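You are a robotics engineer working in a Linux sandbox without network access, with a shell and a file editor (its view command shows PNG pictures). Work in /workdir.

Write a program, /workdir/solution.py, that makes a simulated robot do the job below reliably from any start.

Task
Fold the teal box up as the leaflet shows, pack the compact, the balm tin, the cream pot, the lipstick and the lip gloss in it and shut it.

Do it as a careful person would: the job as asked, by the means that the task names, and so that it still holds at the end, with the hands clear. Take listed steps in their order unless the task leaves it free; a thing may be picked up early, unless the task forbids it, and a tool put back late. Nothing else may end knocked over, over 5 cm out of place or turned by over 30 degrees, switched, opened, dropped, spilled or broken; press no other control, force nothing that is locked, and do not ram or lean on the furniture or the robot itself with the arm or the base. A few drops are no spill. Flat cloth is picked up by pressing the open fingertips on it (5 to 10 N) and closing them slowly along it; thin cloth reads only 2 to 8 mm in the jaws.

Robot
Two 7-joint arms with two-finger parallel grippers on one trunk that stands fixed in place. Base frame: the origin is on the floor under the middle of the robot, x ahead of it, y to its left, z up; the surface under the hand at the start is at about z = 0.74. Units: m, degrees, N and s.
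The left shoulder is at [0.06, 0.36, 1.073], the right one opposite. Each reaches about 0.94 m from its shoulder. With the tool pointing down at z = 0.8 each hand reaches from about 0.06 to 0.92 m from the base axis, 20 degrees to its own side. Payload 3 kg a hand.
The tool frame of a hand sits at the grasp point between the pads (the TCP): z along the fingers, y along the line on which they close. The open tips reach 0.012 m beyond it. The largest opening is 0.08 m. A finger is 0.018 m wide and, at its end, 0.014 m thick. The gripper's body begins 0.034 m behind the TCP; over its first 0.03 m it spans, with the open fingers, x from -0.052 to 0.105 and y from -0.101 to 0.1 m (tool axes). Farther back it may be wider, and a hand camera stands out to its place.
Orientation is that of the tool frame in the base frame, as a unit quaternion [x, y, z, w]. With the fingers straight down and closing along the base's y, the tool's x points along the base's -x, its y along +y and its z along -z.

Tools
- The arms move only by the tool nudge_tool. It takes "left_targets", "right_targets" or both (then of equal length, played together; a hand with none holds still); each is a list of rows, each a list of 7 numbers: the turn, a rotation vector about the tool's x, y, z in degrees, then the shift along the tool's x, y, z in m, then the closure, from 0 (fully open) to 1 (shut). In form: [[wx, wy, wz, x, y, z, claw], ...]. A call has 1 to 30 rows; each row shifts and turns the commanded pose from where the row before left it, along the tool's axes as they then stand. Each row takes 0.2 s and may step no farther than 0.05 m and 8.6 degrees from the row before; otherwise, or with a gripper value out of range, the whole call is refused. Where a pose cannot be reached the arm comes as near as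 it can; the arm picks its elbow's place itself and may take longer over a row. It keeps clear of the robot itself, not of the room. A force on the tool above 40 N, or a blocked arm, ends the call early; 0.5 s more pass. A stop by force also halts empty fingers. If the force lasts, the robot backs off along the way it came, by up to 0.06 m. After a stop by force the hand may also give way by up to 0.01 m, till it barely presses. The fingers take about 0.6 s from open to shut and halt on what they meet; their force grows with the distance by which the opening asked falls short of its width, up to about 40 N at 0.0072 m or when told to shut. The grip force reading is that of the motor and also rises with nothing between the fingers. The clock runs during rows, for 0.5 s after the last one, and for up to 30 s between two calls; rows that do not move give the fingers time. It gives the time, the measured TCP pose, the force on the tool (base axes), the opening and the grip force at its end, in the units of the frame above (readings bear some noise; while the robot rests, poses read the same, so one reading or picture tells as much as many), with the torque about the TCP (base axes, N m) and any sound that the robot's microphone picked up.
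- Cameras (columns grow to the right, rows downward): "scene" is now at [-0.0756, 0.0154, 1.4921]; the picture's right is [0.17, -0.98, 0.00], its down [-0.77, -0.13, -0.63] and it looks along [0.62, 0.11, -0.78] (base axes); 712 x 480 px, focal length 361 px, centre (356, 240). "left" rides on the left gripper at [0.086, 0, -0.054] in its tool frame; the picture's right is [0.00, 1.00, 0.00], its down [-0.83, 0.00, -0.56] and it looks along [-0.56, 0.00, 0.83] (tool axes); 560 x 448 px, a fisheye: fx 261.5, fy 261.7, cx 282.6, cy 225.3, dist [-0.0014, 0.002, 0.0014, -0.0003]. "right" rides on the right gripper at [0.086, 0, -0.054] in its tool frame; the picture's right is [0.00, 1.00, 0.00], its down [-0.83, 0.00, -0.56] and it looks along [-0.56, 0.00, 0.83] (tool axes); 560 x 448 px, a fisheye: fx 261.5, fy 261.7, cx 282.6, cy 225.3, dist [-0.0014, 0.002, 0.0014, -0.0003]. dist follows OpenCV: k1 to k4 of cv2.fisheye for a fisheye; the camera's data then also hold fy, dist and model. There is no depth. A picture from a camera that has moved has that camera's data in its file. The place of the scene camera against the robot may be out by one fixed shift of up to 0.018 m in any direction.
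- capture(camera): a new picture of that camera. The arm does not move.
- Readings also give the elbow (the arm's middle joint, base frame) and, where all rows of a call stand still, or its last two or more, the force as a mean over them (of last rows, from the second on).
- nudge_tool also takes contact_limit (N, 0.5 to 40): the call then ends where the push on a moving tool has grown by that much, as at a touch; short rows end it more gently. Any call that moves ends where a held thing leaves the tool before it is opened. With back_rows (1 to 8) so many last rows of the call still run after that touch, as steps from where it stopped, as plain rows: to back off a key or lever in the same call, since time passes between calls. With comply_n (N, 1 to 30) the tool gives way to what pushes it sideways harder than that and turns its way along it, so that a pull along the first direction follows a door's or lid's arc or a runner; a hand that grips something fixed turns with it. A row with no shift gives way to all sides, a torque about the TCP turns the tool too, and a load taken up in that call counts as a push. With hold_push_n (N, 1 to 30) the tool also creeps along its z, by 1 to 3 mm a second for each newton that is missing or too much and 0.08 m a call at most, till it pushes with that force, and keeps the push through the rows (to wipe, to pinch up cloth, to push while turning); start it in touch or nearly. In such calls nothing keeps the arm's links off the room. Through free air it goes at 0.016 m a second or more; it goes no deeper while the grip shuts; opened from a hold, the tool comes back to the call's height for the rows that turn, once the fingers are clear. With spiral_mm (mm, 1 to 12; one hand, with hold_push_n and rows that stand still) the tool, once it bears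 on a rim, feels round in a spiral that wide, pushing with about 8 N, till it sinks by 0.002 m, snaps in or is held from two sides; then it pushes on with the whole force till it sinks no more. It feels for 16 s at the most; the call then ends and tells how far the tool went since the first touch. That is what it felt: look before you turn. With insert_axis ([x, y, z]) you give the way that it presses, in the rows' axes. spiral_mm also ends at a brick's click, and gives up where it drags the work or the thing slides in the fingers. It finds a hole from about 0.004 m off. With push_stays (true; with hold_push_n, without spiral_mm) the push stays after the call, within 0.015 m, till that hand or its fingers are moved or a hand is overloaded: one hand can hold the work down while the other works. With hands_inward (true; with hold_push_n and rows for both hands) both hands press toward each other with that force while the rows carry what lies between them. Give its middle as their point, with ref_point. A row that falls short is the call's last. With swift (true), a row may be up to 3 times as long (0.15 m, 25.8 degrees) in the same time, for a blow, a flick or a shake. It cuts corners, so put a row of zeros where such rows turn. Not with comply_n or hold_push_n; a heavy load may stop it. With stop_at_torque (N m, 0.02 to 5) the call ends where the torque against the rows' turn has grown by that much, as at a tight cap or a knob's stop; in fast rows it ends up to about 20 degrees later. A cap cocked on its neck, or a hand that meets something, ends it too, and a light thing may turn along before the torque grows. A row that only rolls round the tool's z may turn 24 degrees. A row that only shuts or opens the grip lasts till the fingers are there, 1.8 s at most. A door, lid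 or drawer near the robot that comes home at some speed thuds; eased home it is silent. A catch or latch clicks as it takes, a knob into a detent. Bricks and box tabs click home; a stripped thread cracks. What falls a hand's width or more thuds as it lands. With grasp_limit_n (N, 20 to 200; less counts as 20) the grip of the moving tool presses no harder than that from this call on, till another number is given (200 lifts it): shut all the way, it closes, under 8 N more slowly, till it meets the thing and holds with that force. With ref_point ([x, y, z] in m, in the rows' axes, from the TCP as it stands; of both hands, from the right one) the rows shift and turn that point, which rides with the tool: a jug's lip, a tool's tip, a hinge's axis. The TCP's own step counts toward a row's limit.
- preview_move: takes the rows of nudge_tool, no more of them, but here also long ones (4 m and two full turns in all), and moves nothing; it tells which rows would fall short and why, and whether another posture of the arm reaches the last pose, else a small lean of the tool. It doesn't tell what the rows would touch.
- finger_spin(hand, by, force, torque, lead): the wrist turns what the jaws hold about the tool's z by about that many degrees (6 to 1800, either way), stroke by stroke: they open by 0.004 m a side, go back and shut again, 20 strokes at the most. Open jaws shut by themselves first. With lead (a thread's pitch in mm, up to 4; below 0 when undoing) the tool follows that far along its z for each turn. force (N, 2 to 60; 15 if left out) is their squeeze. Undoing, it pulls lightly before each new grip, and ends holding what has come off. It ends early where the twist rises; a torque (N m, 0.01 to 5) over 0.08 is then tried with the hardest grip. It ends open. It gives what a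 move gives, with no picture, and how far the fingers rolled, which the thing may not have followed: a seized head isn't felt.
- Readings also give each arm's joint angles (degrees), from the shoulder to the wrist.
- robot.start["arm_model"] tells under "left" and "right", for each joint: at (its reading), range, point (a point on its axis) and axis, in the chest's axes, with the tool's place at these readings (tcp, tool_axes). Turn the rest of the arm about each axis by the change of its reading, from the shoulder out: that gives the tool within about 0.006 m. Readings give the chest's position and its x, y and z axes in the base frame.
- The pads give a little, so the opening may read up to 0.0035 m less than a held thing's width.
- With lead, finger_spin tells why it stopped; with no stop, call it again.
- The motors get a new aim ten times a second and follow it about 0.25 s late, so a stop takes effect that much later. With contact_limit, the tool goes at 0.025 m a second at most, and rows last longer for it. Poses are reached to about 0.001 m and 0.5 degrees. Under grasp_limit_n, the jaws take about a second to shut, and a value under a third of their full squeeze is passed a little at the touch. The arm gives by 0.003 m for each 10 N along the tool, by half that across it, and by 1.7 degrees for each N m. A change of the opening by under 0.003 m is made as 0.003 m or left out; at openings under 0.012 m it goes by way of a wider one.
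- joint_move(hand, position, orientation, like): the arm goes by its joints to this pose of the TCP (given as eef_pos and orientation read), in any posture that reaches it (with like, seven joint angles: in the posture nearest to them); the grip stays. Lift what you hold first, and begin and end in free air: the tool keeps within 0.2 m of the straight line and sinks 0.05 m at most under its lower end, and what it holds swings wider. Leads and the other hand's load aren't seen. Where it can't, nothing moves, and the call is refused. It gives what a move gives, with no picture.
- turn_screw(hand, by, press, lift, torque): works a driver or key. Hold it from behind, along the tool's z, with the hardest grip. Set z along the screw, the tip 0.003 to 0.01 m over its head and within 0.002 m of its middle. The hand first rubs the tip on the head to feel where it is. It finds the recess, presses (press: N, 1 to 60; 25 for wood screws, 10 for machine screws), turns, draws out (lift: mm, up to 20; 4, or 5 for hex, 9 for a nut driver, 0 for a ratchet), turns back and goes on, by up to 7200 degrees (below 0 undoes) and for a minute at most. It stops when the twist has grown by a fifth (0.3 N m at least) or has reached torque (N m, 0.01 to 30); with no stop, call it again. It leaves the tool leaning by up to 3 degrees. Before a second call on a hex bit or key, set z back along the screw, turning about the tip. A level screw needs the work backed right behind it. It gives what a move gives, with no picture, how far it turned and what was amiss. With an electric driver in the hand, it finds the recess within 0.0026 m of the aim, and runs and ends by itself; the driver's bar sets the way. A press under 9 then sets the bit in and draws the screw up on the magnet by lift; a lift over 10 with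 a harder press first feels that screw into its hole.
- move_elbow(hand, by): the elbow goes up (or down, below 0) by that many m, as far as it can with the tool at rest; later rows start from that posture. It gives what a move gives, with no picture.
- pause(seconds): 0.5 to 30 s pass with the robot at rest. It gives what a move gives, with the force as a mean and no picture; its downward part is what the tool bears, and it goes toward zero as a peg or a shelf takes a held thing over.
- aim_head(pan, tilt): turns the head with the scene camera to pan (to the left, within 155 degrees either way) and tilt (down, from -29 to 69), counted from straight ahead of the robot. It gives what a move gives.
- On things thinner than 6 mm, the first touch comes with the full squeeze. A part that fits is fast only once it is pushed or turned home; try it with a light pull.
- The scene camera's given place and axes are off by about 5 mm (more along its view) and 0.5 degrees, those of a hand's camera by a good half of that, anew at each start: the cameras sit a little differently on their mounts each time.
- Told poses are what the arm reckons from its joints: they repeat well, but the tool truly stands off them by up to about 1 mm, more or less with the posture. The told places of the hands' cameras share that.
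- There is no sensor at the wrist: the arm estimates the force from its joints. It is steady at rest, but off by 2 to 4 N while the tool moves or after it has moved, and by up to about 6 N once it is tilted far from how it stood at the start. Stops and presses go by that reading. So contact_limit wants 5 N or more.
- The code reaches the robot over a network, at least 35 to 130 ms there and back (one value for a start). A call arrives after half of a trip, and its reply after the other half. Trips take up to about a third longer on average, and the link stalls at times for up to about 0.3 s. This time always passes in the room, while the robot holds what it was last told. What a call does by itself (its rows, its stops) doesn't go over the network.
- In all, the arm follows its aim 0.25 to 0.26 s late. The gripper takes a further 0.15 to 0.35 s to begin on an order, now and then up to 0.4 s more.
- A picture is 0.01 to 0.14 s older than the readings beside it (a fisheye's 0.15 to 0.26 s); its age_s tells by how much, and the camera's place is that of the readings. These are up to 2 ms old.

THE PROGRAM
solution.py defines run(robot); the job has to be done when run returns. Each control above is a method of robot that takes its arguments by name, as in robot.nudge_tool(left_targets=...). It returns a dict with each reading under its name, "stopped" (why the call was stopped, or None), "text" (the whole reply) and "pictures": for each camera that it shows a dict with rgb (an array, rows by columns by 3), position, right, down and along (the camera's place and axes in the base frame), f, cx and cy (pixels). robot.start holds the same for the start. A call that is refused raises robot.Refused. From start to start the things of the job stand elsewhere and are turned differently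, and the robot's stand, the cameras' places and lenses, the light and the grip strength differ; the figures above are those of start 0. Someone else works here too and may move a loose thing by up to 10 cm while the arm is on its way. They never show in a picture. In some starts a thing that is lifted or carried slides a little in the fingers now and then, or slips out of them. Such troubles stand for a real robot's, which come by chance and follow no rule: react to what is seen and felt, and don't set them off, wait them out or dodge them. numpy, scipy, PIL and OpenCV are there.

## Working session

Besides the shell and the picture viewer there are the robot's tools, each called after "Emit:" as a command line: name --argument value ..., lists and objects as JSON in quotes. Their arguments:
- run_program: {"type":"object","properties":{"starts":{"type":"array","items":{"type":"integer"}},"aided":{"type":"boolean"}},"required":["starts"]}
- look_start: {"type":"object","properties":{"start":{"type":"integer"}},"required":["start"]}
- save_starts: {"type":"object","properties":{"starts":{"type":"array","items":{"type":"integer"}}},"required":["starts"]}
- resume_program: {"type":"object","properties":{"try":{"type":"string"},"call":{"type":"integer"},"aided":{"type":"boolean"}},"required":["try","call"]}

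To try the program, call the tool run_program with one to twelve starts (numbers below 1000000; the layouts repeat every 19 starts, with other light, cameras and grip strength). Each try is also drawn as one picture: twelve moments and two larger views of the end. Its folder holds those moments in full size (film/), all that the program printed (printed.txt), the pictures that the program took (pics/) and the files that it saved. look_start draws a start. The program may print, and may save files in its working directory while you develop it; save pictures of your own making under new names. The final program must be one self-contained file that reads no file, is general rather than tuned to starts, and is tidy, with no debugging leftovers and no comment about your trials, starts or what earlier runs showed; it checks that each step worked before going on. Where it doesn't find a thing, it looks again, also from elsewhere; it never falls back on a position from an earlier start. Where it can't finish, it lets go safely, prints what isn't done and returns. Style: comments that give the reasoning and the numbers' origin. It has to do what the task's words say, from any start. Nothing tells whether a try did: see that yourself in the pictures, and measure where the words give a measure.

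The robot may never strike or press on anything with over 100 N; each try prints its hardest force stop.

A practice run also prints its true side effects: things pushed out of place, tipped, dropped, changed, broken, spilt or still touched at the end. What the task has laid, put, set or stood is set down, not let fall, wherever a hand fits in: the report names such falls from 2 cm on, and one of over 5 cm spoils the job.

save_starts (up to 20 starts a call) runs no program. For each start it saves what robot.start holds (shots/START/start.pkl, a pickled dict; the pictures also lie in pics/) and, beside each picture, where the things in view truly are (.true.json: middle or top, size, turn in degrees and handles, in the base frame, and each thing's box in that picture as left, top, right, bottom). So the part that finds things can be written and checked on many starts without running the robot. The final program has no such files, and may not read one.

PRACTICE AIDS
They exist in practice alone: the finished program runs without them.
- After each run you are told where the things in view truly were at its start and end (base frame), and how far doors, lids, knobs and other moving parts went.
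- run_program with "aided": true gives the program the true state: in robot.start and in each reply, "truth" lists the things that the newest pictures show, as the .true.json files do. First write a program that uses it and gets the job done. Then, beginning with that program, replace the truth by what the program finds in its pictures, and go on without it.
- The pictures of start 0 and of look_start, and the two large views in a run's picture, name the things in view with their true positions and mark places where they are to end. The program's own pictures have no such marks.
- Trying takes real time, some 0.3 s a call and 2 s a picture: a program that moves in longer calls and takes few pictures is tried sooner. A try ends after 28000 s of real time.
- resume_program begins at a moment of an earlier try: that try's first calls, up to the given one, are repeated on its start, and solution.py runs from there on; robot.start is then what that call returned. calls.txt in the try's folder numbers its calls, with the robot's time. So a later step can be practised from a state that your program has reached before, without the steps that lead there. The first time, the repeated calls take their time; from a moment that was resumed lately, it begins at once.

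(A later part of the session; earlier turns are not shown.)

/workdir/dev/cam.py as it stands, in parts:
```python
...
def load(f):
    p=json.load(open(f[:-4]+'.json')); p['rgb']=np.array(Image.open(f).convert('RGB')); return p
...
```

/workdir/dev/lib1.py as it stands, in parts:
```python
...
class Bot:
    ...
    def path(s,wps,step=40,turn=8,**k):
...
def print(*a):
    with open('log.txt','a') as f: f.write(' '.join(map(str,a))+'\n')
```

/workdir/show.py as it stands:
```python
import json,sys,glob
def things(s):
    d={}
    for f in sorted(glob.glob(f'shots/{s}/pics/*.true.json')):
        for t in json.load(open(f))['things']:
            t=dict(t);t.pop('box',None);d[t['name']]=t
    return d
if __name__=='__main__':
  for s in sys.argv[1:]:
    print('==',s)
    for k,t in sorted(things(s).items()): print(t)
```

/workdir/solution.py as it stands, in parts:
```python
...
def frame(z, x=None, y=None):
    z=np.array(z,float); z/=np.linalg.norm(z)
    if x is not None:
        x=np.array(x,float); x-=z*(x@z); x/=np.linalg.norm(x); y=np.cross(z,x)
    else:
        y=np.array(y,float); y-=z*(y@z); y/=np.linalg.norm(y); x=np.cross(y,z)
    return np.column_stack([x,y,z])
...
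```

View /workdir/m.png

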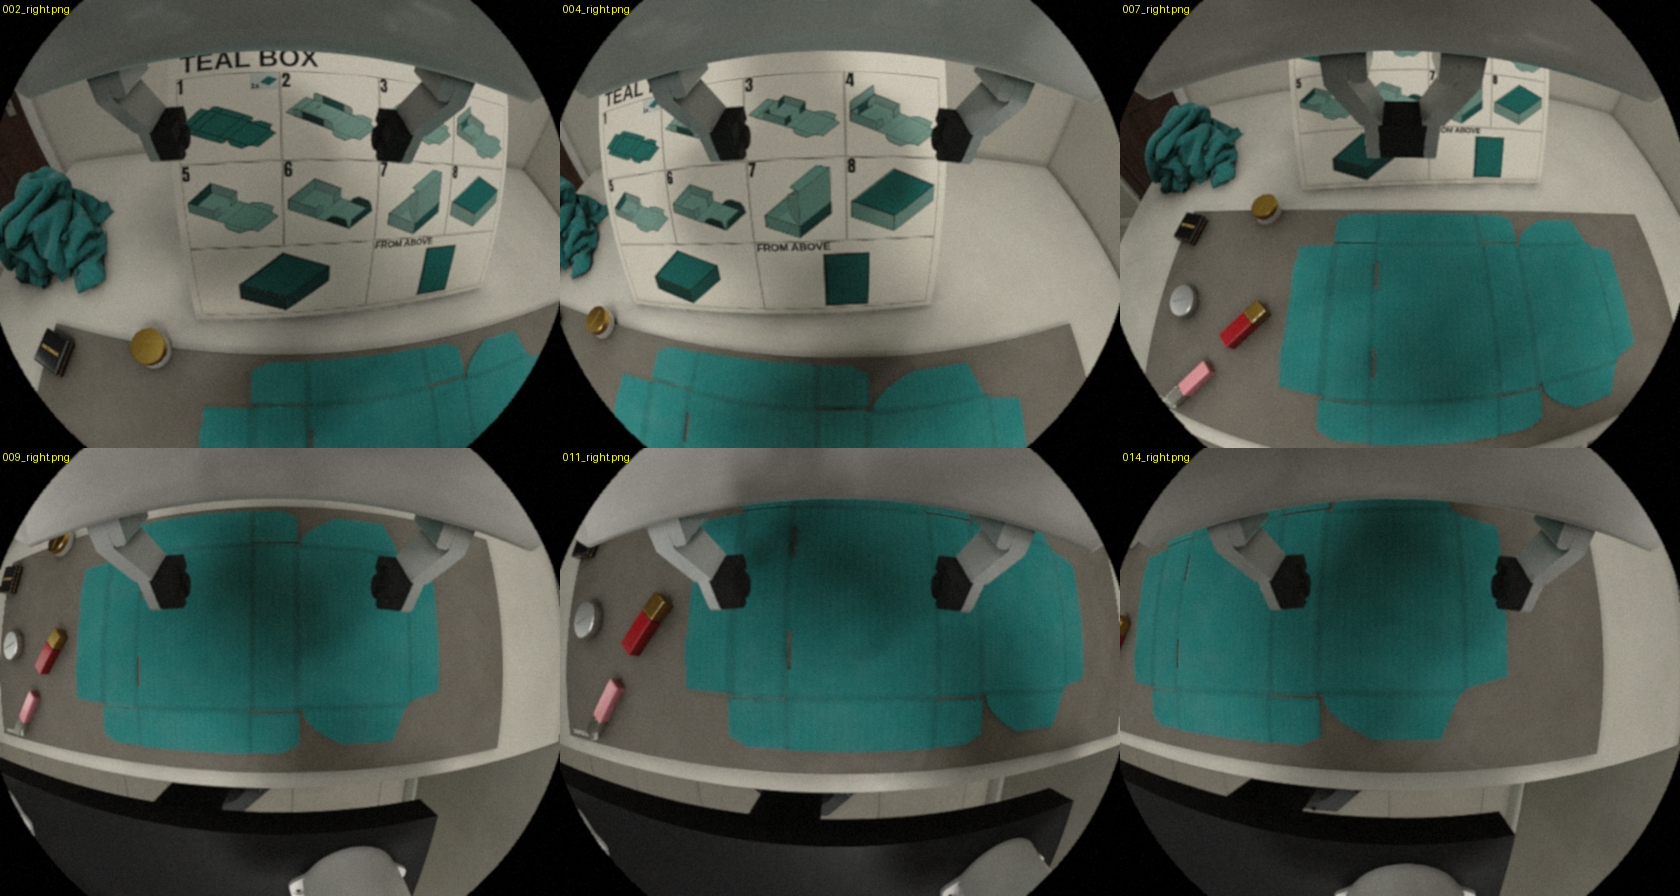

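```bash
cd /workdir; cat > dev/lay.py <<'E'
import sys; sys.path.insert(0,'/workdir')
from show import things
import numpy as np, pickle
for s in range(19):
    T=things(s); b=T['teal box']; c=np.array(b['centre']); a=np.radians(b['yaw']-180); B=np.array([[np.cos(a),-np.sin(a)],[np.sin(a),np.cos(a)]])
    f=lambda n: (B.T@(np.array(T[n]['centre'])-c)[:2]*1000).round().astype(int).tolist() if n in T else None
    st=pickle.load(open(f'/workdir/shots/{s}/start.pkl','rb'))
    print(s,c.tolist(),b['yaw']%360-180,'brd',f('kit board'),*[str(f(n)).replace(' ','') for n in ('compact','balm tin','cream pot','lipstick','lip gloss')],[k for k in T if not k.startswith('teal box') and k not in ('compact','balm tin','cream pot','lipstick','lip gloss','kit board')], np.round(st['right_eef_pos'],2),np.round(st['left_eef_pos'],2))
E
python3 dev/lay.py; cat runs/012_start8/calls.txt | head -8; cat runs/012_start8/printed.txt
```

```text
0 [0.538, -0.044, 0.749] 0.0 brd [-8, -11] [-36,365] [58,318] [60,403] [-8,228] [-147,213] [] [ 0.59 -0.03  1.05] [0.38 0.37 1.04]
1 [0.588, -0.044, 0.749] 0.0 brd [-8, -11] [126,237] [59,343] [-47,388] [-5,260] [-131,301] [] [ 0.6  -0.12  1.  ] [0.49 0.49 1.06]
2 [0.438, -0.194, 0.749] 0.0 brd [-8, -11] [169,255] [150,406] [-98,259] [-40,326] [-177,261] ['flat box leaflet'] [ 0.61 -0.22  1.03] [0.5  0.27 1.09]
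3 [0.483, -0.13, 0.749] 1.0 brd [-8, -11] [166,249] [175,398] [29,390] [99,240] [-136,247] ['flat box leaflet'] [ 0.58 -0.14  0.99] [0.47 0.34 1.01]
4 [0.488, -0.144, 0.749] 0.0 brd [-8, -11] [-8,350] [122,366] [175,271] [-20,263] [-155,246] ['flat box leaflet', 'teal t-shirt'] [ 0.6  -0.18  1.05] [0.55 0.37 1.02]
5 [0.391, -0.217, 0.749] 2.0 brd [39, 11] [126,243] [-5,272] [84,393] [238,401] [-75,400] ['teal t-shirt', 'flat box leaflet'] [ 0.58 -0.26  1.02] [0.62 0.31 1.  ]
6 [0.638, -0.144, 0.749] 0.0 brd [-8, -11] [96,251] [212,319] [6,332] [133,410] [-129,365] [] [ 0.66 -0.15  1.08] [0.56 0.4  0.98]
7 [0.438, -0.144, 0.749] 0.0 brd [-8, -11] [117,404] [-12,357] [154,250] [-27,236] [-128,315] ['flat box leaflet'] [ 0.62 -0.12  1.08] [0.44 0.28 1.03]
8 [0.488, -0.094, 0.749] 0.0 brd [-8, -11] [-37,388] [104,287] [216,285] [-10,233] [-148,200] [] [ 0.51 -0.09  1.04] [0.45 0.28 1.04]
9 [0.488, -0.044, 0.749] 0.0 brd [-8, -11] [-32,397] [-44,286] [128,228] [-17,207] [-138,247] [] [ 0.56 -0.02  0.99] [0.53 0.41 1.08]
10 [0.488, -0.244, 0.749] 0.0 brd [-8, -11] [-11,273] [134,380] [211,281] [-49,384] [-123,319] ['teal t-shirt'] [ 0.53 -0.28  1.08] [0.57 0.22 1.04]
11 [0.485, -0.183, 0.749] -1.0 brd [-8, -11] [144,398] [54,376] [102,217] [-66,229] [-121,348] ['flat box leaflet'] [ 0.56 -0.15  1.02] [0.52 0.33 1.  ]
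12 [0.538, -0.244, 0.749] 0.0 brd [-8, -11] [85,377] [12,410] [-14,227] [-28,317] [-167,311] ['flat box leaflet'] [ 0.63 -0.25  1.03] [0.58 0.26 1.02]
13 [0.507, -0.12, 0.749] 11.0 brd [25, 10] [94,326] [262,388] [173,415] [227,282] [-40,380] [] [ 0.48 -0.06  1.02] [0.48 0.36 1.02]
14 [0.489, -0.077, 0.749] 0.0 brd [-8, -11] [-45,368] [34,380] [126,288] [64,217] [-126,259] ['teal t-shirt'] [ 0.41 -0.05  1.06] [0.5  0.39 0.99]
15 [0.634, -0.166, 0.749] -12.0 brd [-17, 59] [-76,453] [-60,234] [23,372] [145,373] [-180,194] [] [ 0.61 -0.19  0.98] [0.45 0.26 1.  ]
16 [0.635, -0.137, 0.749] 0.0 brd [-7, -12] [25,313] [138,404] [173,267] [-92,281] [-127,377] [] [ 0.66 -0.11  1.04] [0.55 0.4  1.05]
17 [0.638, -0.144, 0.749] 0.0 brd [-8, -11] [-29,392] [184,291] [48,371] [26,264] [-177,268] [] [ 0.64 -0.24  1.05] [0.47 0.32 1.01]
18 [0.638, -0.144, 0.749] 0.0 brd [-8, -11] [124,236] [125,419] [183,324] [-39,367] [-147,348] ['flat box leaflet'] [ 0.67 -0.19  1.03] [0.57 0.34 1.04]
1 3.0 s nudge_tool
2 6.6 s nudge_tool
3 10.1 s nudge_tool
4 10.2 s capture
5 12.0 s nudge_tool
6 12.9 s nudge_tool
7 13.7 s nudge_tool
8 14.5 s nudge_tool
```

```bash
cd /workdir; cat > dev/arms.py <<'E'
import numpy as np
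import cv2
from scipy.spatial.transform import Rotation

LEFT, RIGHT = "left", "right"
HANDS = (LEFT, RIGHT)
X, Y, Z = np.eye(3)
TIP = 12.0


def sind(a):
    return np.sin(np.radians(a))


def cosd(a):
    return np.cos(np.radians(a))


def vec(*a):
    return np.array(a, float)


def turn(axis, degrees):
    return Rotation.from_rotvec(np.radians(degrees) * np.asarray(axis, float)).as_matrix()


def down(heading, lean_x=0.0, lean_y=0.0):
    """Tool axes with the fingers down, the camera toward `heading`, the wrist leaning to +x, +y."""
    return turn(X, -lean_y) @ turn(Y, lean_x) @ turn(Z, heading) @ np.diag([1.0, -1.0, -1.0])


class Frame:
    """A level frame: origin in base millimetres, yaw in degrees."""

    def __init__(self, origin, yaw=0.0):
        self.origin, self.yaw, self.axes = np.array(origin, float), float(yaw), turn(Z, yaw)

    def out(self, p):
        return np.asarray(p, float) @ self.axes.T + self.origin

    def into(self, p):
        return (np.asarray(p, float) - self.origin) @ self.axes


class Halted(Exception):
    """A move ended before its last row."""


class Way:
    """A waypoint; what is None stays as it was."""

    def __init__(self, at=None, axes=None, claw=None, step=45.0):
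        self.at, self.axes, self.claw, self.step = at, axes, claw, step


class Arms:
    def __init__(self, robot):
        self.robot, self.now = robot, dict(robot.start)
        self.frame = Frame([0, 0, 0])
        self.claw = {h: 0.0 for h in HANDS}
        self.aims = {h: self.measured(h) for h in HANDS}

    def measured(self, hand):
        axes = Rotation.from_quat(self.now[hand + "_orientation"]).as_matrix()
        return 1000 * np.array(self.now[hand + "_eef_pos"]) + TIP * axes[:, 2], axes

    def tip(self, hand):
        return self.frame.into(self.measured(hand)[0])

    def aim(self, hand):
        return self.frame.into(self.aims[hand][0])

    def axes(self, hand):
        return self.frame.axes.T @ self.aims[hand][1]

    def force(self, hand):
        return np.array(self.now[hand + "_wrist_force"]) @ self.frame.axes

    def gap(self, hand):
        return 1000 * self.now[hand + "_opening"]

    def call(self, name, **args):
        reply = getattr(self.robot, name)(**args)
        self.now.update(reply)
        return reply

    def rows(self, hand, ways):
        (tip, axes), claw, out = self.aims[hand], self.claw[hand], []
        for way in ways:
            tip0, axes0 = tip, axes
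            shift = np.zeros(3) if way.at is None else self.frame.out(way.at) - tip0
            goal = axes0 if way.axes is None else self.frame.axes @ way.axes
            claw = claw if way.claw is None else way.claw
            swing = Rotation.from_matrix(axes0.T @ goal).as_rotvec()
            count = int(max(1, np.ceil(np.linalg.norm(shift) / way.step - 0.05),
                            np.ceil(np.degrees(np.linalg.norm(swing)) / 8.4)))
            for part in np.arange(1, count + 1) / count:
                next_axes = axes0 @ Rotation.from_rotvec(swing * part).as_matrix()
                tcp = tip - TIP * axes[:, 2]
                row_turn = Rotation.from_matrix(axes.T @ next_axes).as_rotvec(degrees=True).round(2)
                row_shift = (axes.T @ (tip0 + shift * part - TIP * next_axes[:, 2] - tcp)).round(1)
                tcp = tcp + axes @ row_shift
                axes = axes @ Rotation.from_rotvec(row_turn, degrees=True).as_matrix()
                tip = tcp + TIP * axes[:, 2]
                out.append(([*map(float, row_turn), *map(float, row_shift / 1000), float(claw)], (tip, axes)))
        return out

    def play(self, ways, **options):
        rows = {h: self.rows(h, w) for h, w in ways.items()}
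        count = max(map(len, rows.values()))
        for steps in rows.values():
            steps += [([0.0] * 6 + steps[-1][0][6:], steps[-1][1])] * (count - len(steps))
        for first in range(0, count, 30):
            part = {h: steps[first:first + 30] for h, steps in rows.items()}
            reply = self.call("nudge_tool", **{h + "_targets": [s[0] for s in part[h]] for h in part}, **options)
            for h, steps in part.items():
                self.claw[h], self.aims[h] = steps[-1][0][6], steps[-1][1]
            if reply["stopped"] or "commanded pose is now" in reply["text"] or "out of reach" in reply["text"]:
                self.aims = {h: self.measured(h) for h in HANDS}
                raise Halted(reply["stopped"] or "out of reach")

    def move(self, hand, *ways, **options):
        self.play({hand: ways}, **options)
E
cat > dev/dbg.py <<'E'

# ---- development harness ----
import pickle, os, traceback
def log(*a):
    with open('log.txt','a') as f: f.write(' '.join(map(str,a))+'\n')
class Dev(Arms):
    n=0
    def call(s,name,**k):
        r=Arms.call(s,name,**k); s.n+=1
        ex=[l for l in r['text'].split('\n') if l and not l.startswith(('left','right','chest','head','clock'))]
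        if name!='capture' and ex: log('   !',s.n,name,' | '.join(ex)[:400])
        return r
    def cap(s,*cs): return [s.call('capture',camera=c)['pictures'][c] for c in cs]
    def truth(s): return {t['name']:t for t in s.now.get('truth',[])}
    def true_frame(s):
        b=s.truth()['teal box']; return Frame([*(1000*np.array(b['centre'][:2])),748],b['yaw']%360-180)
    def rep(s,tag,*hs):
        T=s.truth(); out=f"{s.n} {s.now['clock']:.0f}s {tag}:"
        for h in hs: out+=f' {h[0]}{s.tip(h).round(1).tolist()} F{s.force(h).round(1).tolist()} g{s.gap(h):.1f}'
        b=T.get('teal box')
        if b: out+=f" box{s.frame.into(1000*np.array(b['centre'])).round(1).tolist()},{b['yaw']%360-180-s.frame.yaw:.1f},{b['tilt']}"
        out+=' '+' '.join(''.join(w[0] for w in n.split()[2:])+f"={t['now']:.0f}" for n,t in sorted(T.items()) if 'now' in t and abs(t['now'])>0.6)
        log(out.replace(', ',','))
    def mark(s,tag):
        key=hash(tuple(np.round(s.now['left_eef_pos']+s.now['right_eef_pos'],3)))
        pickle.dump({k:v for k,v in s.__dict__.items() if k!='robot'},open(f'/workdir/dev/st/{tag}_{s.key}.pkl','wb')); log('MARK',tag,s.n)
def start(robot,tag=None):
    a=Dev(robot)
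    if robot.start['clock']>0:
        import glob
        best=min((pickle.load(open(f,'rb')) for f in glob.glob(f'/workdir/dev/st/{tag}_*.pkl')),key=lambda d:abs(d['now']['clock']-robot.start['clock'])/1000+sum(np.abs(np.array(d['now'][k])-robot.start[k]).sum() for k in ('left_eef_pos','right_eef_pos')))
        a.__dict__.update(best)
    else: a.key='%d_%d'%tuple(np.round(1000*np.array(robot.start['right_eef_pos'][:2])))
    return a
E
mkdir -p dev/st
cat > dev/steps1.py <<'E'

FINGER = 13.3
HALF_X, HALF_Y, WALL = 101.0, 74.5, 52.0

def pin(a, hand, x, y, axes=None, claw=0.0):
    axes = down(180, 8) if axes is None else axes
    a.move(hand, Way([x, y, 110], axes, claw), Way([x, y, 20]), Way([x, y, 7], step=6), Way([x, y, -4], step=1.5))

def unpin(a, hand, z=130):
    p = a.aim(hand); a.move(hand, Way([p[0], p[1], 10], step=5), Way([p[0], p[1], z]))

def drag(a, hand, dx, dy):
    a.move(hand, Way(a.aim(hand) + [dx, dy, 0], step=4))

def raise_flap(a, hand, hinge, out, length, heading, final, floor, tag):
    lean = -3 * out
    axes = down(heading, lean[0], lean[1])
    P = lambda u, z: hinge + (u + FINGER) * out + z * Z
    a.move(hand, Way(P(length + 6, 90), axes, 1.0), Way(P(length + 6, 20)), Way(P(length + 5, 4), step=6), Way(P(length + 4, floor), step=1.2))
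    a.cap(hand); a.rep(tag + ' down', hand)
    def K(ang):
        r = np.interp(ang, [65, 100], [length, length - 10])
        bite = np.interp(ang, [0, 30, 50, 90], [3, 7, 7, 0])
        return P(r * cosd(ang) - bite, r * sind(ang) + floor * max(0, 1 - ang / 60))
    a.move(hand, Way(K(0), step=1.5), *[Way(K(t)) for t in (2, 4, 7, 10, 14, 18, 22, 26, 30)]); a.rep(tag + ' 30', hand)
    for t0, t1 in ((30, 60), (60, 90), (90, final)):
        a.move(hand, *[Way(K(t)) for t in np.linspace(t0, t1, 6)[1:]]); a.rep(f'{tag} {t1}', hand)
    a.cap(hand, 'scene')
    a.move(hand, Way(P(12, length - 8), step=8), Way(P(12, 110))); a.rep(tag + ' free', hand)

def run(robot):
    a = start(robot)
    try:
        a.frame = a.true_frame()
        a.play({LEFT: [Way([-60, 260, 220], down(90))], RIGHT: [Way([0, -105, 150], down(180, 8))]})
        pin(a, RIGHT, 0, -105); a.rep('pin', RIGHT)
        drag(a, RIGHT, -30, 0); a.rep('drag', RIGHT); a.frame = a.true_frame()
        raise_flap(a, LEFT, vec(-HALF_X, 45, 0), -X, WALL, 90, 123, -3, 'near')
        drag(a, RIGHT, -30, 0); a.rep('drag', RIGHT); a.frame = a.true_frame()
        unpin(a, RIGHT)
        a.play({RIGHT: [Way([60, -160, 160], down(270))]})
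        pin(a, LEFT, 0, 105); a.frame = a.true_frame(); a.rep('pin', LEFT)
        raise_flap(a, RIGHT, vec(HALF_X, -45, 0), X, WALL, 270, 123, -1, 'far')
        a.mark('sides')
    except Exception:
        log(traceback.format_exc()[-500:]); a.rep('fail', LEFT, RIGHT)
E
cat dev/arms.py dev/dbg.py dev/steps1.py > solution.py
```

```text
(no output)
```

Emit:
run_program --starts '[2,6,9]' --aided true

```text
start 2: the program ran to its end; ended at 11 s after 4 calls; force stops 0; side effects: flat box is still touched; flat box lid is still touched; picture: runs/013_start2/film.png
truly, at the start (base frame, m): teal box middle [0.438, -0.194, 0.749], turned -180.0 degrees; compact middle [0.607, 0.061, 0.756], turned -42.0 degrees; teal box inside top [0.438, -0.195, 0.75], turned -180.0 degrees; balm tin middle [0.588, 0.212, 0.757], turned -53.0 degrees; cream pot middle [0.34, 0.065, 0.76], turned 15.0 degrees; lipstick middle [0.398, 0.132, 0.758], turned 103.0 degrees; lip gloss middle [0.261, 0.067, 0.757], turned 90.0 degrees; teal box left side middle [0.565, -0.194, 0.749], turned to 0.0 degrees (shut 90.0, open 0.0); teal box left back ear middle [0.565, -0.294, 0.749], turned to 0.0 degrees (shut 90.0, open 0.0); flat box leaflet middle [0.802, -0.098, 0.873], turned -82.0 degrees; teal box left front ear middle [0.565, -0.092, 0.749], turned to -0.0 degrees (shut 90.0, open 0.0); teal box left lid wing middle [0.556, -0.395, 0.749], turned to 0.0 degrees (shut 90.0, open 0.0); teal box back wall middle [0.438, -0.295, 0.749], turned to -0.0 degrees (shut 90.0, open 0.0); kit board middle [0.43, -0.205, 0.744], turned -90.0 degrees; teal box front wall middle [0.438, -0.093, 0.749], turned to -0.0 degrees (shut 90.0, open 0.0); teal box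 wall top middle [0.438, -0.065, 0.749], turned to 0.0 degrees (shut 90.0, open 0.0)
truly, at the end (base frame, m): teal box middle [0.429, -0.194, 0.749], turned 180.0 degrees; compact middle [0.607, 0.061, 0.756], turned -42.0 degrees; teal box inside top [0.429, -0.195, 0.75], turned 180.0 degrees; balm tin middle [0.588, 0.212, 0.757], turned -53.0 degrees; cream pot middle [0.34, 0.065, 0.76], turned 15.0 degrees; lipstick middle [0.398, 0.132, 0.758], turned 103.0 degrees; lip gloss middle [0.261, 0.067, 0.757], turned 90.0 degrees; teal box back wall middle [0.428, -0.294, 0.749], turned to 0.0 degrees (shut 90.0, open 0.0); teal box lid middle [0.428, -0.391, 0.749], turned to 0.0 degrees (shut 90.0, open 0.0); kit board middle [0.43, -0.205, 0.744], turned -90.0 degrees; teal box right back ear middle [0.302, -0.293, 0.749], turned to 0.0 degrees (shut 90.0, open 0.0); teal box right side middle [0.302, -0.193, 0.749], turned to 0.0 degrees (shut 90.0, open 0.0); teal box right front ear middle [0.302, -0.092, 0.749], turned to 0.0 degrees (shut 90.0, open 0.0); teal box left back ear middle [0.555, -0.294, 0.749], turned to 0.0 degrees (shut 90.0, open 0.0); teal box right lid wing middle [0.31, -0.394, 0.749], turned to 0.1 degrees (shut 90.0, open 0.0); teal box left lid wing middle [0.546, -0.395, 0.749], turned to 0.1 degrees (shut 90.0, open 0.0)
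truly, parts that move: teal box left side turns from 90 (shut) to 0 (open) degrees: 0 at the start, 0 to 0 on the way, 0 at the end; teal box left back ear turns from 90 (shut) to 0 (open) degrees: 0 at the start, 0 to 0 on the way, 0 at the end; teal box left front ear turns from 90 (shut) to 0 (open) degrees: -0 at the start, -0 to -0 on the way, -0 at the end; teal box left lid wing turns from 90 (shut) to 0 (open) degrees: 0 at the start, 0 to 0.1 on the way, 0.1 at the end; teal box back wall turns from 90 (shut) to 0 (open) degrees: -0 at the start, -0 to -0 on the way, 0 at the end; teal box front wall turns from 90 (shut) to 0 (open) degrees: -0 at the start, -0 to -0 on the way, -0 at the end; teal box wall top turns from 90 (shut) to 0 (open) degrees: 0 at the start, 0 to 0 on the way, 0 at the end; teal box lid turns from 90 (shut) to 0 (open) degrees: 0 at the start, 0 to 0 on the way, 0 at the end

start 6: the program ran to its end; ended at 18 s after 8 calls; force stops 0; side effects: flat box is still touched; flat box lid is still touched; flat box right side is still touched; picture: runs/013_start6/film.png
truly, at the start (base frame, m): teal box middle [0.638, -0.144, 0.749], turned -180.0 degrees; compact middle [0.734, 0.107, 0.757], turned -66.0 degrees; teal box inside top [0.638, -0.145, 0.75], turned -180.0 degrees; balm tin middle [0.85, 0.175, 0.749], turned -155.0 degrees; cream pot middle [0.644, 0.188, 0.76], turned -36.0 degrees; lipstick middle [0.771, 0.266, 0.758], turned 73.0 degrees; lip gloss middle [0.509, 0.221, 0.757], turned 168.0 degrees; kit board middle [0.63, -0.155, 0.744], turned -90.0 degrees; teal box back wall middle [0.638, -0.244, 0.749], turned to -0.0 degrees (shut 90.0, open 0.0); teal box left side middle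 [0.765, -0.144, 0.749], turned to 0.0 degrees (shut 90.0, open 0.0); teal box front wall middle [0.638, -0.043, 0.749], turned to -0.0 degrees (shut 90.0, open 0.0); teal box wall top middle [0.638, -0.014, 0.749], turned to -0.0 degrees (shut 90.0, open 0.0); teal box left back ear middle [0.765, -0.243, 0.749], turned to 0.0 degrees (shut 90.0, open 0.0); teal box right side middle [0.511, -0.144, 0.749], turned to 0.0 degrees (shut 90.0, open 0.0); teal box left front ear middle [0.765, -0.042, 0.749], turned to -0.0 degrees (shut 90.0, open 0.0); teal box inner wall middle [0.638, 0.013, 0.749], turned to -0.0 degrees (shut 90.0, open 0.0)
truly, at the end (base frame, m): teal box middle [0.626, -0.144, 0.749], turned 179.0 degrees; compact middle [0.734, 0.107, 0.757], turned -66.0 degrees; teal box inside top [0.626, -0.145, 0.75], turned 179.0 degrees; balm tin middle [0.85, 0.175, 0.749], turned -155.0 degrees; cream pot middle [0.644, 0.188, 0.76], turned -36.0 degrees; lipstick middle [0.771, 0.266, 0.758], turned 73.0 degrees; lip gloss middle [0.509, 0.221, 0.757], turned 168.0 degrees; teal box back wall middle [0.624, -0.245, 0.749], turned to 0.0 degrees (shut 90.0, open 0.0); teal box right side middle [0.513, -0.141, 0.772], turned to 62.2 degrees (shut 90.0, open 0.0); teal box right front ear middle [0.516, -0.04, 0.772], turned to 0.0 degrees (shut 90.0, open 0.0); teal box lid middle [0.622, -0.342, 0.749], turned to -0.0 degrees (shut 90.0, open 0.0); kit board middle [0.63, -0.155, 0.744], turned -90.0 degrees; teal box right back ear middle [0.511, -0.241, 0.772], turned to 0.0 degrees (shut 90.0, open 0.0); teal box left back ear middle [0.751, -0.247, 0.749], turned to 0.0 degrees (shut 90.0, open 0.0); teal box right lid wing middle [0.504,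 -0.342, 0.749], turned to 0.1 degrees (shut 90.0, open 0.0); teal box front wall middle [0.629, -0.043, 0.749], turned to 0.0 degrees (shut 90.0, open 0.0)
truly, parts that move: teal box back wall turns from 90 (shut) to 0 (open) degrees: -0 at the start, -0 to -0 on the way, 0 at the end; teal box left side turns from 90 (shut) to 0 (open) degrees: 0 at the start, 0 to 0 on the way, 0 at the end; teal box front wall turns from 90 (shut) to 0 (open) degrees: -0 at the start, -0 to -0 on the way, 0 at the end; teal box wall top turns from 90 (shut) to 0 (open) degrees: -0 at the start, -0 to -0 on the way, -0 at the end; teal box left back ear turns from 90 (shut) to 0 (open) degrees: 0 at the start, 0 to 0 on the way, 0 at the end; teal box right side turns from 90 (shut) to 0 (open) degrees: 0 at the start, 0 to 62.2 on the way, 62.2 at the end; teal box left front ear turns from 90 (shut) to 0 (open) degrees: -0 at the start, -0 to -0 on the way, -0 at the end; teal box inner wall turns from 90 (shut) to 0 (open) degrees: -0 at the start, -0 to -0 on the way, -0 at the end

start 9: the program ran to its end; ended at 14 s after 6 calls; force stops 1, the hardest at 44 N; side effects: box board is still touched; flat box is still touched; flat box lid is still touched; picture: runs/013_start9/film.png
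truly, at the start (base frame, m): teal box middle [0.488, -0.044, 0.749], turned -180.0 degrees; compact middle [0.456, 0.353, 0.757], turned 180.0 degrees; teal box inside top [0.488, -0.045, 0.75], turned -180.0 degrees; balm tin middle [0.444, 0.242, 0.757], turned -58.0 degrees; cream pot middle [0.616, 0.184, 0.76], turned -85.0 degrees; lipstick middle [0.471, 0.163, 0.758], turned 9.0 degrees; lip gloss middle [0.35, 0.203, 0.757], turned -26.0 degrees; teal box left side middle [0.615, -0.044, 0.749], turned to 0.0 degrees (shut 90.0, open 0.0); teal box left front ear middle [0.615, 0.058, 0.749], turned to -0.0 degrees (shut 90.0, open 0.0); kit board middle [0.48, -0.055, 0.744], turned -90.0 degrees; teal box front wall middle [0.488, 0.057, 0.749], turned to -0.0 degrees (shut 90.0, open 0.0); teal box wall top middle [0.488, 0.085, 0.749], turned to -0.0 degrees (shut 90.0, open 0.0); teal box left back ear middle [0.615, -0.144, 0.749], turned to 0.0 degrees (shut 90.0, open 0.0); teal box back wall middle [0.488, -0.144, 0.749], turned to -0.0 degrees (shut 90.0, open 0.0); teal box inner wall middle [0.488, 0.113, 0.749], turned to -0.0 degrees (shut 90.0, open 0.0); teal box right side middle [0.361, -0.044, 0.749], turned to 0.0 degrees (shut 90.0, open 0.0)
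truly, at the end (base frame, m): teal box middle [0.479, -0.043, 0.749], turned 180.0 degrees; compact middle [0.456, 0.353, 0.757], turned 180.0 degrees; teal box inside top [0.479, -0.044, 0.75], turned 180.0 degrees; balm tin middle [0.444, 0.242, 0.757], turned -58.0 degrees; cream pot middle [0.616, 0.184, 0.76], turned -85.0 degrees; lip gloss middle [0.35, 0.203, 0.757], turned -26.0 degrees; teal box back wall middle [0.479, -0.144, 0.749], turned to -0.0 degrees (shut 90.0, open 0.0); teal box right side middle [0.352, -0.042, 0.749], turned to 0.0 degrees (shut 90.0, open 0.0); teal box right front ear middle [0.353, 0.059, 0.749], turned to 0.0 degrees (shut 90.0, open 0.0); teal box lid middle [0.478, -0.241, 0.749], turned to 0.0 degrees (shut 90.0, open 0.0); kit board middle [0.48, -0.055, 0.744], turned -90.0 degrees; teal box right back ear middle [0.352, -0.142, 0.749], turned to 0.0 degrees (shut 90.0, open 0.0); teal box left back ear middle [0.605, -0.144, 0.749], turned to 0.0 degrees (shut 90.0, open 0.0); teal box right lid wing middle [0.36, -0.244, 0.749], turned to 0.1 degrees (shut 90.0, open 0.0); teal box left lid wing middle [0.596, -0.245, 0.749], turned to 0.1 degrees (shut 90.0, open 0.0); teal box left side middle [0.606, -0.044, 0.749], turned to 0.0 degrees (shut 90.0, open 0.0)
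truly, parts that move: teal box left side turns from 90 (shut) to 0 (open) degrees: 0 at the start, 0 to 0 on the way, 0 at the end; teal box left front ear turns from 90 (shut) to 0 (open) degrees: -0 at the start, -0 to -0 on the way, -0 at the end; teal box front wall turns from 90 (shut) to 0 (open) degrees: -0 at the start, -0 to -0 on the way, -0 at the end; teal box wall top turns from 90 (shut) to 0 (open) degrees: -0 at the start, -0 to -0 on the way, -0 at the end; teal box left back ear turns from 90 (shut) to 0 (open) degrees: 0 at the start, 0 to 0 on the way, 0 at the end; teal box back wall turns from 90 (shut) to 0 (open) degrees: -0 at the start, -0 to -0 on the way, -0 at the end; teal box inner wall turns from 90 (shut) to 0 (open) degrees: -0 at the start, -0 to -0 on the way, -0 at the end; teal box right side turns from 90 (shut) to 0 (open) degrees: 0 at the start, 0 to 0 on the way, 0 at the end
```

```bash
cd /workdir; tail -n 40 runs/013*/log.txt
```

```text
==> runs/013_start2/log.txt <==
2 6s pin: r[0.6,-104.7,3.0] F[-6.9,-1.7,21.8] g79.9 box[0.0,0.0,1.0],0.0,0 
3 9s drag: r[-23.0,-104.6,3.0] F[11.2,-0.9,16.1] g79.9 box[-9.0,0.0,1.0],0.0,0 
 6, 90), axes, 1.0), Way(P(length + 6, 20)), Way(P(length + 5, 4), step=6), Way(P(length + 4, floor), step=1.2))
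    ~~~~~~^^^^^^^^^^^^^^^^^^^^^^^^^^^^^^^^^^^^^^^^^^^^^^^^^^^^^^^^^^^^^^^^^^^^^^^^^^^^^^^^^^^^^^^^^^^^^^^^^^^^^^^^^^^^^^^^^^^^^^^^^^^^^^^^^^^^^
  File "solution.py", line 123, in move
    self.play({hand: ways}, **options)
    ~~~~~~~~~^^^^^^^^^^^^^^^^^^^^^^^^^
  File "solution.py", line 120, in play
    raise Halted(reply["stopped"] or "out of reach")
<run_path>.Halted: out of reach

4 11s fail: l[-168.8,50.8,93.6] F[-1.2,1.0,-0.2] g0.0 r[-14.8,-104.3,2.9] F[9.5,0.2,16.2] g79.9 box[0.0,0.0,1.0],0.0,0 

==> runs/013_start6/log.txt <==
2 6s pin: r[0.2,-105.2,2.9] F[-7.7,-1.3,17.5] g80.1 box[0.0,0.0,1.0],0.0,0 
3 8s drag: r[-24.0,-105.1,3.3] F[10.5,-0.2,12.7] g80.1 box[-13.0,1.0,1.0],0.0,0 
5 12s near down: l[-170.3,44.7,0.8] F[-2.0,2.8,9.5] g0.0 box[-1.0,0.0,1.0],0.0,0 
6 16s near 30: l[-157.9,45.6,22.9] F[-13.3,5.1,4.0] g0.0 box[1.0,-1.0,1.0],-1.0,0 rs=25
7 18s near 60: l[-136.5,45.1,46.7] F[-5.4,3.0,6.3] g0.0 box[1.0,-1.0,1.0],-1.0,0 rs=61
^^^^^^^^^^^^^^^^^^^^^^^^^^^^^^^^^^^^^^^^^^^^^^^^
  File "solution.py", line 184, in raise_flap
    a.move(hand, *[Way(K(t)) for t in np.linspace(t0, t1, 6)[1:]]); a.rep(f'{tag} {t1}', hand)
    ~~~~~~^^^^^^^^^^^^^^^^^^^^^^^^^^^^^^^^^^^^^^^^^^^^^^^^^^^^^^^^
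  File "solution.py", line 123, in move
    self.play({hand: ways}, **options)
    ~~~~~~~~~^^^^^^^^^^^^^^^^^^^^^^^^^
  File "solution.py", line 120, in play
    raise Halted(reply["stopped"] or "out of reach")
<run_path>.Halted: out of reach

8 18s fail: l[-136.0,44.9,47.0] F[-5.5,3.3,6.2] g0.0 r[-12.9,-106.4,3.1] F[8.3,-0.6,11.4] g80.1 box[1.0,-1.0,1.0],-1.0,0 rs=62

==> runs/013_start9/log.txt <==
2 6s pin: r[-0.4,-105.0,2.9] F[-6.0,-1.8,18.4] g80.0 box[0.0,0.0,1.0],0.0,0 
3 8s drag: r[-23.7,-104.8,2.9] F[11.1,-1.8,12.2] g80.0 box[-8.0,1.0,1.0],0.0,0 
5 13s near down: l[-171.0,45.2,1.0] F[-4.9,2.0,12.8] g0.0 box[-1.0,0.0,1.0],0.0,0 
   ! 6 nudge_tool stops so far: 1, the hardest at 44 N | stopped in row 5 (left hand): the force on the tool passed its limit at 44 N (the readings are from after the stop); the commanded pose is now the measured one
+ ' 30', hand)
    ~~~~~~^^^^^^^^^^^^^^^^^^^^^^^^^^^^^^^^^^^^^^^^^^^^^^^^^^^^^^^^^^^^^^^^^^^^^^^^^^^^^^^^^^^^
  File "solution.py", line 123, in move
    self.play({hand: ways}, **options)
    ~~~~~~~~~^^^^^^^^^^^^^^^^^^^^^^^^^
  File "solution.py", line 120, in play
    raise Halted(reply["stopped"] or "out of reach")
<run_path>.Halted: stopped in row 5 (left hand): the force on the tool passed its limit at 44 N (the readings are from after the stop); the commanded pose is now the measured one

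6 14s fail: l[-169.6,45.0,0.9] F[-0.1,-0.9,0.3] g0.0 r[-16.6,-105.4,3.1] F[-2.9,0.2,3.6] g80.0 box[-1.0,0.0,1.0],0.0,0 
```

```bash
cd /workdir; python3 - <<'E'
s=open('dev/dbg.py').read()
s=s.replace("not l.startswith(('left','right','chest','head','clock'))]","not l.startswith(('left_','right_','chest','head','clock','stops so far')) and 'joints allow a turn' not in l]")
s+='''
def fail(a):
    import sys
    e=sys.exc_info(); log('FAIL',repr(e[1])[:150],[f.lineno for f in traceback.extract_tb(e[2])]); a.rep('fail',LEFT,RIGHT); log(a.now['left_joint angles'],a.now['right_joint angles'])
'''
open('dev/dbg.py','w').write(s)
E
cat > dev/x.py <<'E'

def run(robot):
    a = start(robot)
    try:
        a.frame = a.true_frame()
        h=RIGHT; M=down(270,3)
        a.move(h, Way([-60,-380,120],M,1.0),Way([-60,-380,15]))
        for pre,step in ((0.5,1.5),(2,1.5),(4,1.5),(0.5,0.6),(2,0.6),(4,0.6),(0.5,4),(2,4)):
            res=[]
            for i in range(6):
                x=-60+3*i; y=-380+2*i; ph='d'
                try:
                    a.move(h,Way([x,y,5]),Way([x,y,0.9-pre],step=1.0)); f0=a.force(h)[2]; ph='s'
                    a.move(h,Way([x+10,y,0.9-pre],step=step)); res.append(f'ok z{a.tip(h)[2]:.1f} dx{a.tip(h)[0]-x:.1f} F{f0:.0f},{a.force(h)[2]:.0f}')
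                except Halted as e: res.append(f'STOP{ph} '+str(e)[11:18]+str(e)[70:83]+f' dx{a.tip(h)[0]-x:.1f}')
                try: a.move(h,Way(a.aim(h)*[1,1,0]+[0,0,6],step=3))
                except Halted as e: res.append('UPSTOP'); a.move(h,Way(a.aim(h)*[1,1,0]+[0,0,6],step=3))
            log(pre,step,res)
    except Exception: fail(a)
E
cat dev/arms.py dev/dbg.py dev/x.py > solution.py
```

```text
(no output)
```

Emit:
run_program --starts '[9]' --aided true

```text
start 9: the program ran to its end; ended at 279 s after 145 calls; force stops 5, the hardest at 50 N; side effects: none; picture: runs/014_start9/film.png
truly, at the start (base frame, m): teal box middle [0.488, -0.044, 0.749], turned -180.0 degrees; compact middle [0.456, 0.353, 0.757], turned 180.0 degrees; teal box inside top [0.488, -0.045, 0.75], turned -180.0 degrees; balm tin middle [0.444, 0.242, 0.757], turned -58.0 degrees; cream pot middle [0.616, 0.184, 0.76], turned -85.0 degrees; lipstick middle [0.471, 0.163, 0.758], turned 9.0 degrees; lip gloss middle [0.35, 0.203, 0.757], turned -26.0 degrees; teal box left side middle [0.615, -0.044, 0.749], turned to 0.0 degrees (shut 90.0, open 0.0); teal box left front ear middle [0.615, 0.058, 0.749], turned to -0.0 degrees (shut 90.0, open 0.0); kit board middle [0.48, -0.055, 0.744], turned -90.0 degrees; teal box front wall middle [0.488, 0.057, 0.749], turned to -0.0 degrees (shut 90.0, open 0.0); teal box wall top middle [0.488, 0.085, 0.749], turned to -0.0 degrees (shut 90.0, open 0.0); teal box left back ear middle [0.615, -0.144, 0.749], turned to 0.0 degrees (shut 90.0, open 0.0); teal box back wall middle [0.488, -0.144, 0.749], turned to -0.0 degrees (shut 90.0, open 0.0); teal box inner wall middle [0.488, 0.113, 0.749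], turned to -0.0 degrees (shut 90.0, open 0.0); teal box right side middle [0.361, -0.044, 0.749], turned to 0.0 degrees (shut 90.0, open 0.0)
truly, at the end (base frame, m): teal box middle [0.489, -0.044, 0.749], turned -180.0 degrees; compact middle [0.456, 0.353, 0.757], turned -180.0 degrees; teal box inside top [0.489, -0.045, 0.75], turned -180.0 degrees; balm tin middle [0.444, 0.242, 0.757], turned -58.0 degrees; cream pot middle [0.617, 0.185, 0.76], turned -85.0 degrees; lipstick middle [0.472, 0.163, 0.758], turned 9.0 degrees; lip gloss middle [0.351, 0.203, 0.757], turned -26.0 degrees; teal box lid flap middle [0.49, -0.334, 0.749], turned to 0.0 degrees (shut 90.0, open 0.0); teal box lid middle [0.49, -0.241, 0.749], turned to -0.0 degrees (shut 90.0, open 0.0); teal box right lid wing middle [0.372, -0.245, 0.749], turned to 0.0 degrees (shut 90.0, open 0.0); teal box left lid wing middle [0.607, -0.245, 0.749], turned to 0.0 degrees (shut 90.0, open 0.0); teal box back wall middle [0.489, -0.144, 0.749], turned to 0.0 degrees (shut 90.0, open 0.0); teal box right back ear middle [0.363, -0.144, 0.749], turned to 0.0 degrees (shut 90.0, open 0.0); teal box left back ear middle [0.616, -0.143, 0.749], turned to 0.0 degrees (shut 90.0, open 0.0); kit board middle [0.481, -0.055, 0.744], turned -90.0 degrees; teal box right side middle [0.362, -0.044, 0.749], turned to 0.0 degrees (shut 90.0, open 0.0)
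truly, parts that move: teal box left side turns from 90 (shut) to 0 (open) degrees: 0 at the start, 0 to 0 on the way, 0 at the end; teal box left front ear turns from 90 (shut) to 0 (open) degrees: -0 at the start, -0 to -0 on the way, -0 at the end; teal box front wall turns from 90 (shut) to 0 (open) degrees: -0 at the start, -0 to -0 on the way, -0 at the end; teal box wall top turns from 90 (shut) to 0 (open) degrees: -0 at the start, -0 to -0 on the way, -0 at the end; teal box left back ear turns from 90 (shut) to 0 (open) degrees: 0 at the start, 0 to 0 on the way, 0 at the end; teal box back wall turns from 90 (shut) to 0 (open) degrees: -0 at the start, -0 to -0 on the way, 0 at the end; teal box inner wall turns from 90 (shut) to 0 (open) degrees: -0 at the start, -0 to -0 on the way, -0 at the end; teal box right side turns from 90 (shut) to 0 (open) degrees: 0 at the start, 0 to 0 on the way, 0 at the end
```

```bash
cd /workdir; grep -v '   !' runs/014*/log.txt
```

```text
0.5 1.5 ['ok z0.9 dx9.5 F-1,3', 'ok z0.8 dx9.4 F12,1', 'ok z1.0 dx8.6 F2,4', 'ok z0.6 dx10.3 F0,2', 'ok z0.8 dx9.7 F0,-0', 'ok z0.8 dx9.5 F4,3']
2 1.5 ['STOPs row 4 (at 40 N (the  dx3.8', 'ok z0.7 dx8.9 F10,12', 'ok z0.8 dx7.4 F10,14', 'ok z0.9 dx6.6 F10,12', 'ok z0.7 dx6.9 F9,13', 'ok z0.8 dx7.2 F9,11']
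4 1.5 ['STOPs row 7 (at 50 N (the  dx6.1', 'ok z0.8 dx5.8 F12,16', 'STOPs row 7 (at 40 N (the  dx6.2', 'ok z0.6 dx5.7 F12,16', 'ok z0.6 dx6.1 F12,16', 'ok z0.5 dx8.5 F12,13']
0.5 0.6 ['ok z0.9 dx9.1 F3,5', 'ok z0.9 dx8.6 F3,6', 'ok z0.8 dx9.4 F2,4', 'ok z0.7 dx8.7 F3,5', 'ok z0.9 dx8.9 F3,5', 'ok z0.8 dx8.3 F3,5']
2 0.6 ['ok z0.6 dx7.5 F6,9', 'ok z0.8 dx6.6 F6,10', 'ok z0.9 dx6.8 F6,10', 'ok z0.5 dx8.9 F6,8', 'ok z0.5 dx8.0 F6,9', 'ok z0.7 dx9.3 F5,6']
4 0.6 ['ok z0.7 dx5.2 F12,15', 'ok z0.8 dx5.8 F13,17', 'STOPs row 15  at 40 N (the dx6.3', 'STOPs row 14  at 41 N (the dx5.8', 'ok z0.7 dx9.7 F12,15', 'ok z0.6 dx5.8 F12,16']
0.5 4 ['ok z0.9 dx9.6 F2,3', 'ok z0.7 dx10.2 F3,3', 'ok z0.8 dx9.5 F3,4', 'ok z0.9 dx9.7 F3,4', 'ok z0.9 dx10.2 F3,4', 'ok z0.9 dx10.2 F4,4']
2 4 ['ok z0.9 dx9.5 F6,9', 'ok z0.8 dx9.3 F6,8', 'ok z0.6 dx10.3 F5,9', 'ok z0.9 dx10.1 F6,6', 'ok z0.7 dx10.5 F5,8', 'ok z0.6 dx9.9 F7,8']
```

```bash
cd /workdir; for s in 9 14; do cut -c1-150 runs/012_start$s/log.txt | sed 's/ l\[.*box/ box/' | grep -v '!' | awk 'NR<=2 || /edge|16:|25:|30:|free/'; done
```

```text
2 pin: box[0, 0, 1],0,0 
back 0
5 edge: r[-170.0, -45.2, 0.9] F[0.0, 0.1, 0.0] box[0, 0, 1],0,0 
11 16: r[-161.8, -45.0, 14.3] F[-1.6, 0.4, -1.0] box[3, 0, 1],0,0 rs=1
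13 25: r[-159.0, -44.9, 22.2] F[-0.3, -0.5, -1.3] box[3, 0, 1],0,0 rs=1
14 30: r[-156.6, -44.4, 25.5] F[-1.0, -0.9, -1.4] box[3, 0, 1],0,0 rs=1
15 free: r[-172.0, -44.9, 25.8] F[1.8, -0.5, -0.5] box[3, 0, 1],0,0 rs=1
21 edge: r[-163.1, -44.8, 0.7] F[-7.2, -1.9, 8.4] box[4, 1, 1],0,0 
27 16: r[-159.1, -45.5, 13.9] F[-1.0, -0.9, -1.4] box[7, 1, 3],1,1 fw=1 lfe=1 rfe=1 rs=11
29 25: r[-156.8, -45.5, 21.7] F[-2.7, -1.3, -1.4] box[7, 1, 4],1,3 fw=2 lfe=2 rfe=2 rs=16
30 30: r[-154.4, -45.6, 25.6] F[-3.3, -1.6, -1.6] box[8, 1, 4],1,3 fw=3 lfe=2 rfe=2 rs=20
31 free: r[-169.0, -45.1, 26.7] F[0.7, 0.2, 0.2] box[8, 1, 1],1,0 lfe=1 rfe=1 rs=3
2 pin: box[0, 0, 1],0,0 
back 4
5 edge: r[-165.7, -44.8, 0.9] F[-4.6, -3.5, 8.7] box[0, 0, 1],0,0 
11 16: r[-161.7, -46.3, 13.9] F[-5.2, -1.6, 1.1] box[2, -1, 1],0,0 rs=15
13 25: r[-158.7, -46.3, 21.8] F[-7.0, -2.7, 2.6] box[2, -1, 1],1,0 rs=24
14 30: r[-156.3, -46.3, 26.1] F[-7.3, -3.0, 3.0] box[2, -1, 1],1,0 rs=29
15 free: r[-168.0, -44.7, 26.8] F[1.0, -0.6, 2.0] box[2, -1, 1],1,0 rs=9
21 edge: r[-163.2, -44.6, 0.6] F[-6.8, 0.8, 8.2] box[2, -1, 1],1,0 rs=7
27 16: r[-158.5, -44.9, 14.8] F[-5.7, 2.3, 2.0] box[3, -1, 1],1,0 rs=23
29 25: r[-154.6, -45.0, 22.3] F[-5.4, 1.0, 2.0] box[3, -1, 1],1,0 rs=32
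30 30: r[-151.4, -44.9, 27.0] F[-4.1, 0.7, 1.6] box[3, -1, 1],1,0 rs=39
31 free: r[-165.7, -45.1, 26.8] F[1.0, -0.2, 0.6] box[3, -1, 1],1,0 rs=15
```

```bash
cd /workdir; cat > dev/x.py <<'E'

def run(robot):
    a = start(robot)
    try:
        M=down(90,0,70); cam=vec(500,90,1000)
        a.play({LEFT:[Way(cam-M@vec(86,0,-66),M,0.0)],RIGHT:[Way([500,-150,955],down(180),0.0)]})
        out=[]
        for hd,c in ((180,0),(270,0),(270,1),(270,0.7)):
            a.move(RIGHT,Way(None,down(hd)),Way(claw=c)); p=a.cap(LEFT)[0]; out.append((p,a.measured(RIGHT),a.gap(RIGHT)))
        pickle.dump(out,open('/workdir/dev/hand.pkl','wb'))
    except Exception: fail(a)
E
cat dev/arms.py dev/dbg.py dev/x.py > solution.py
```

```text
(no output)
```

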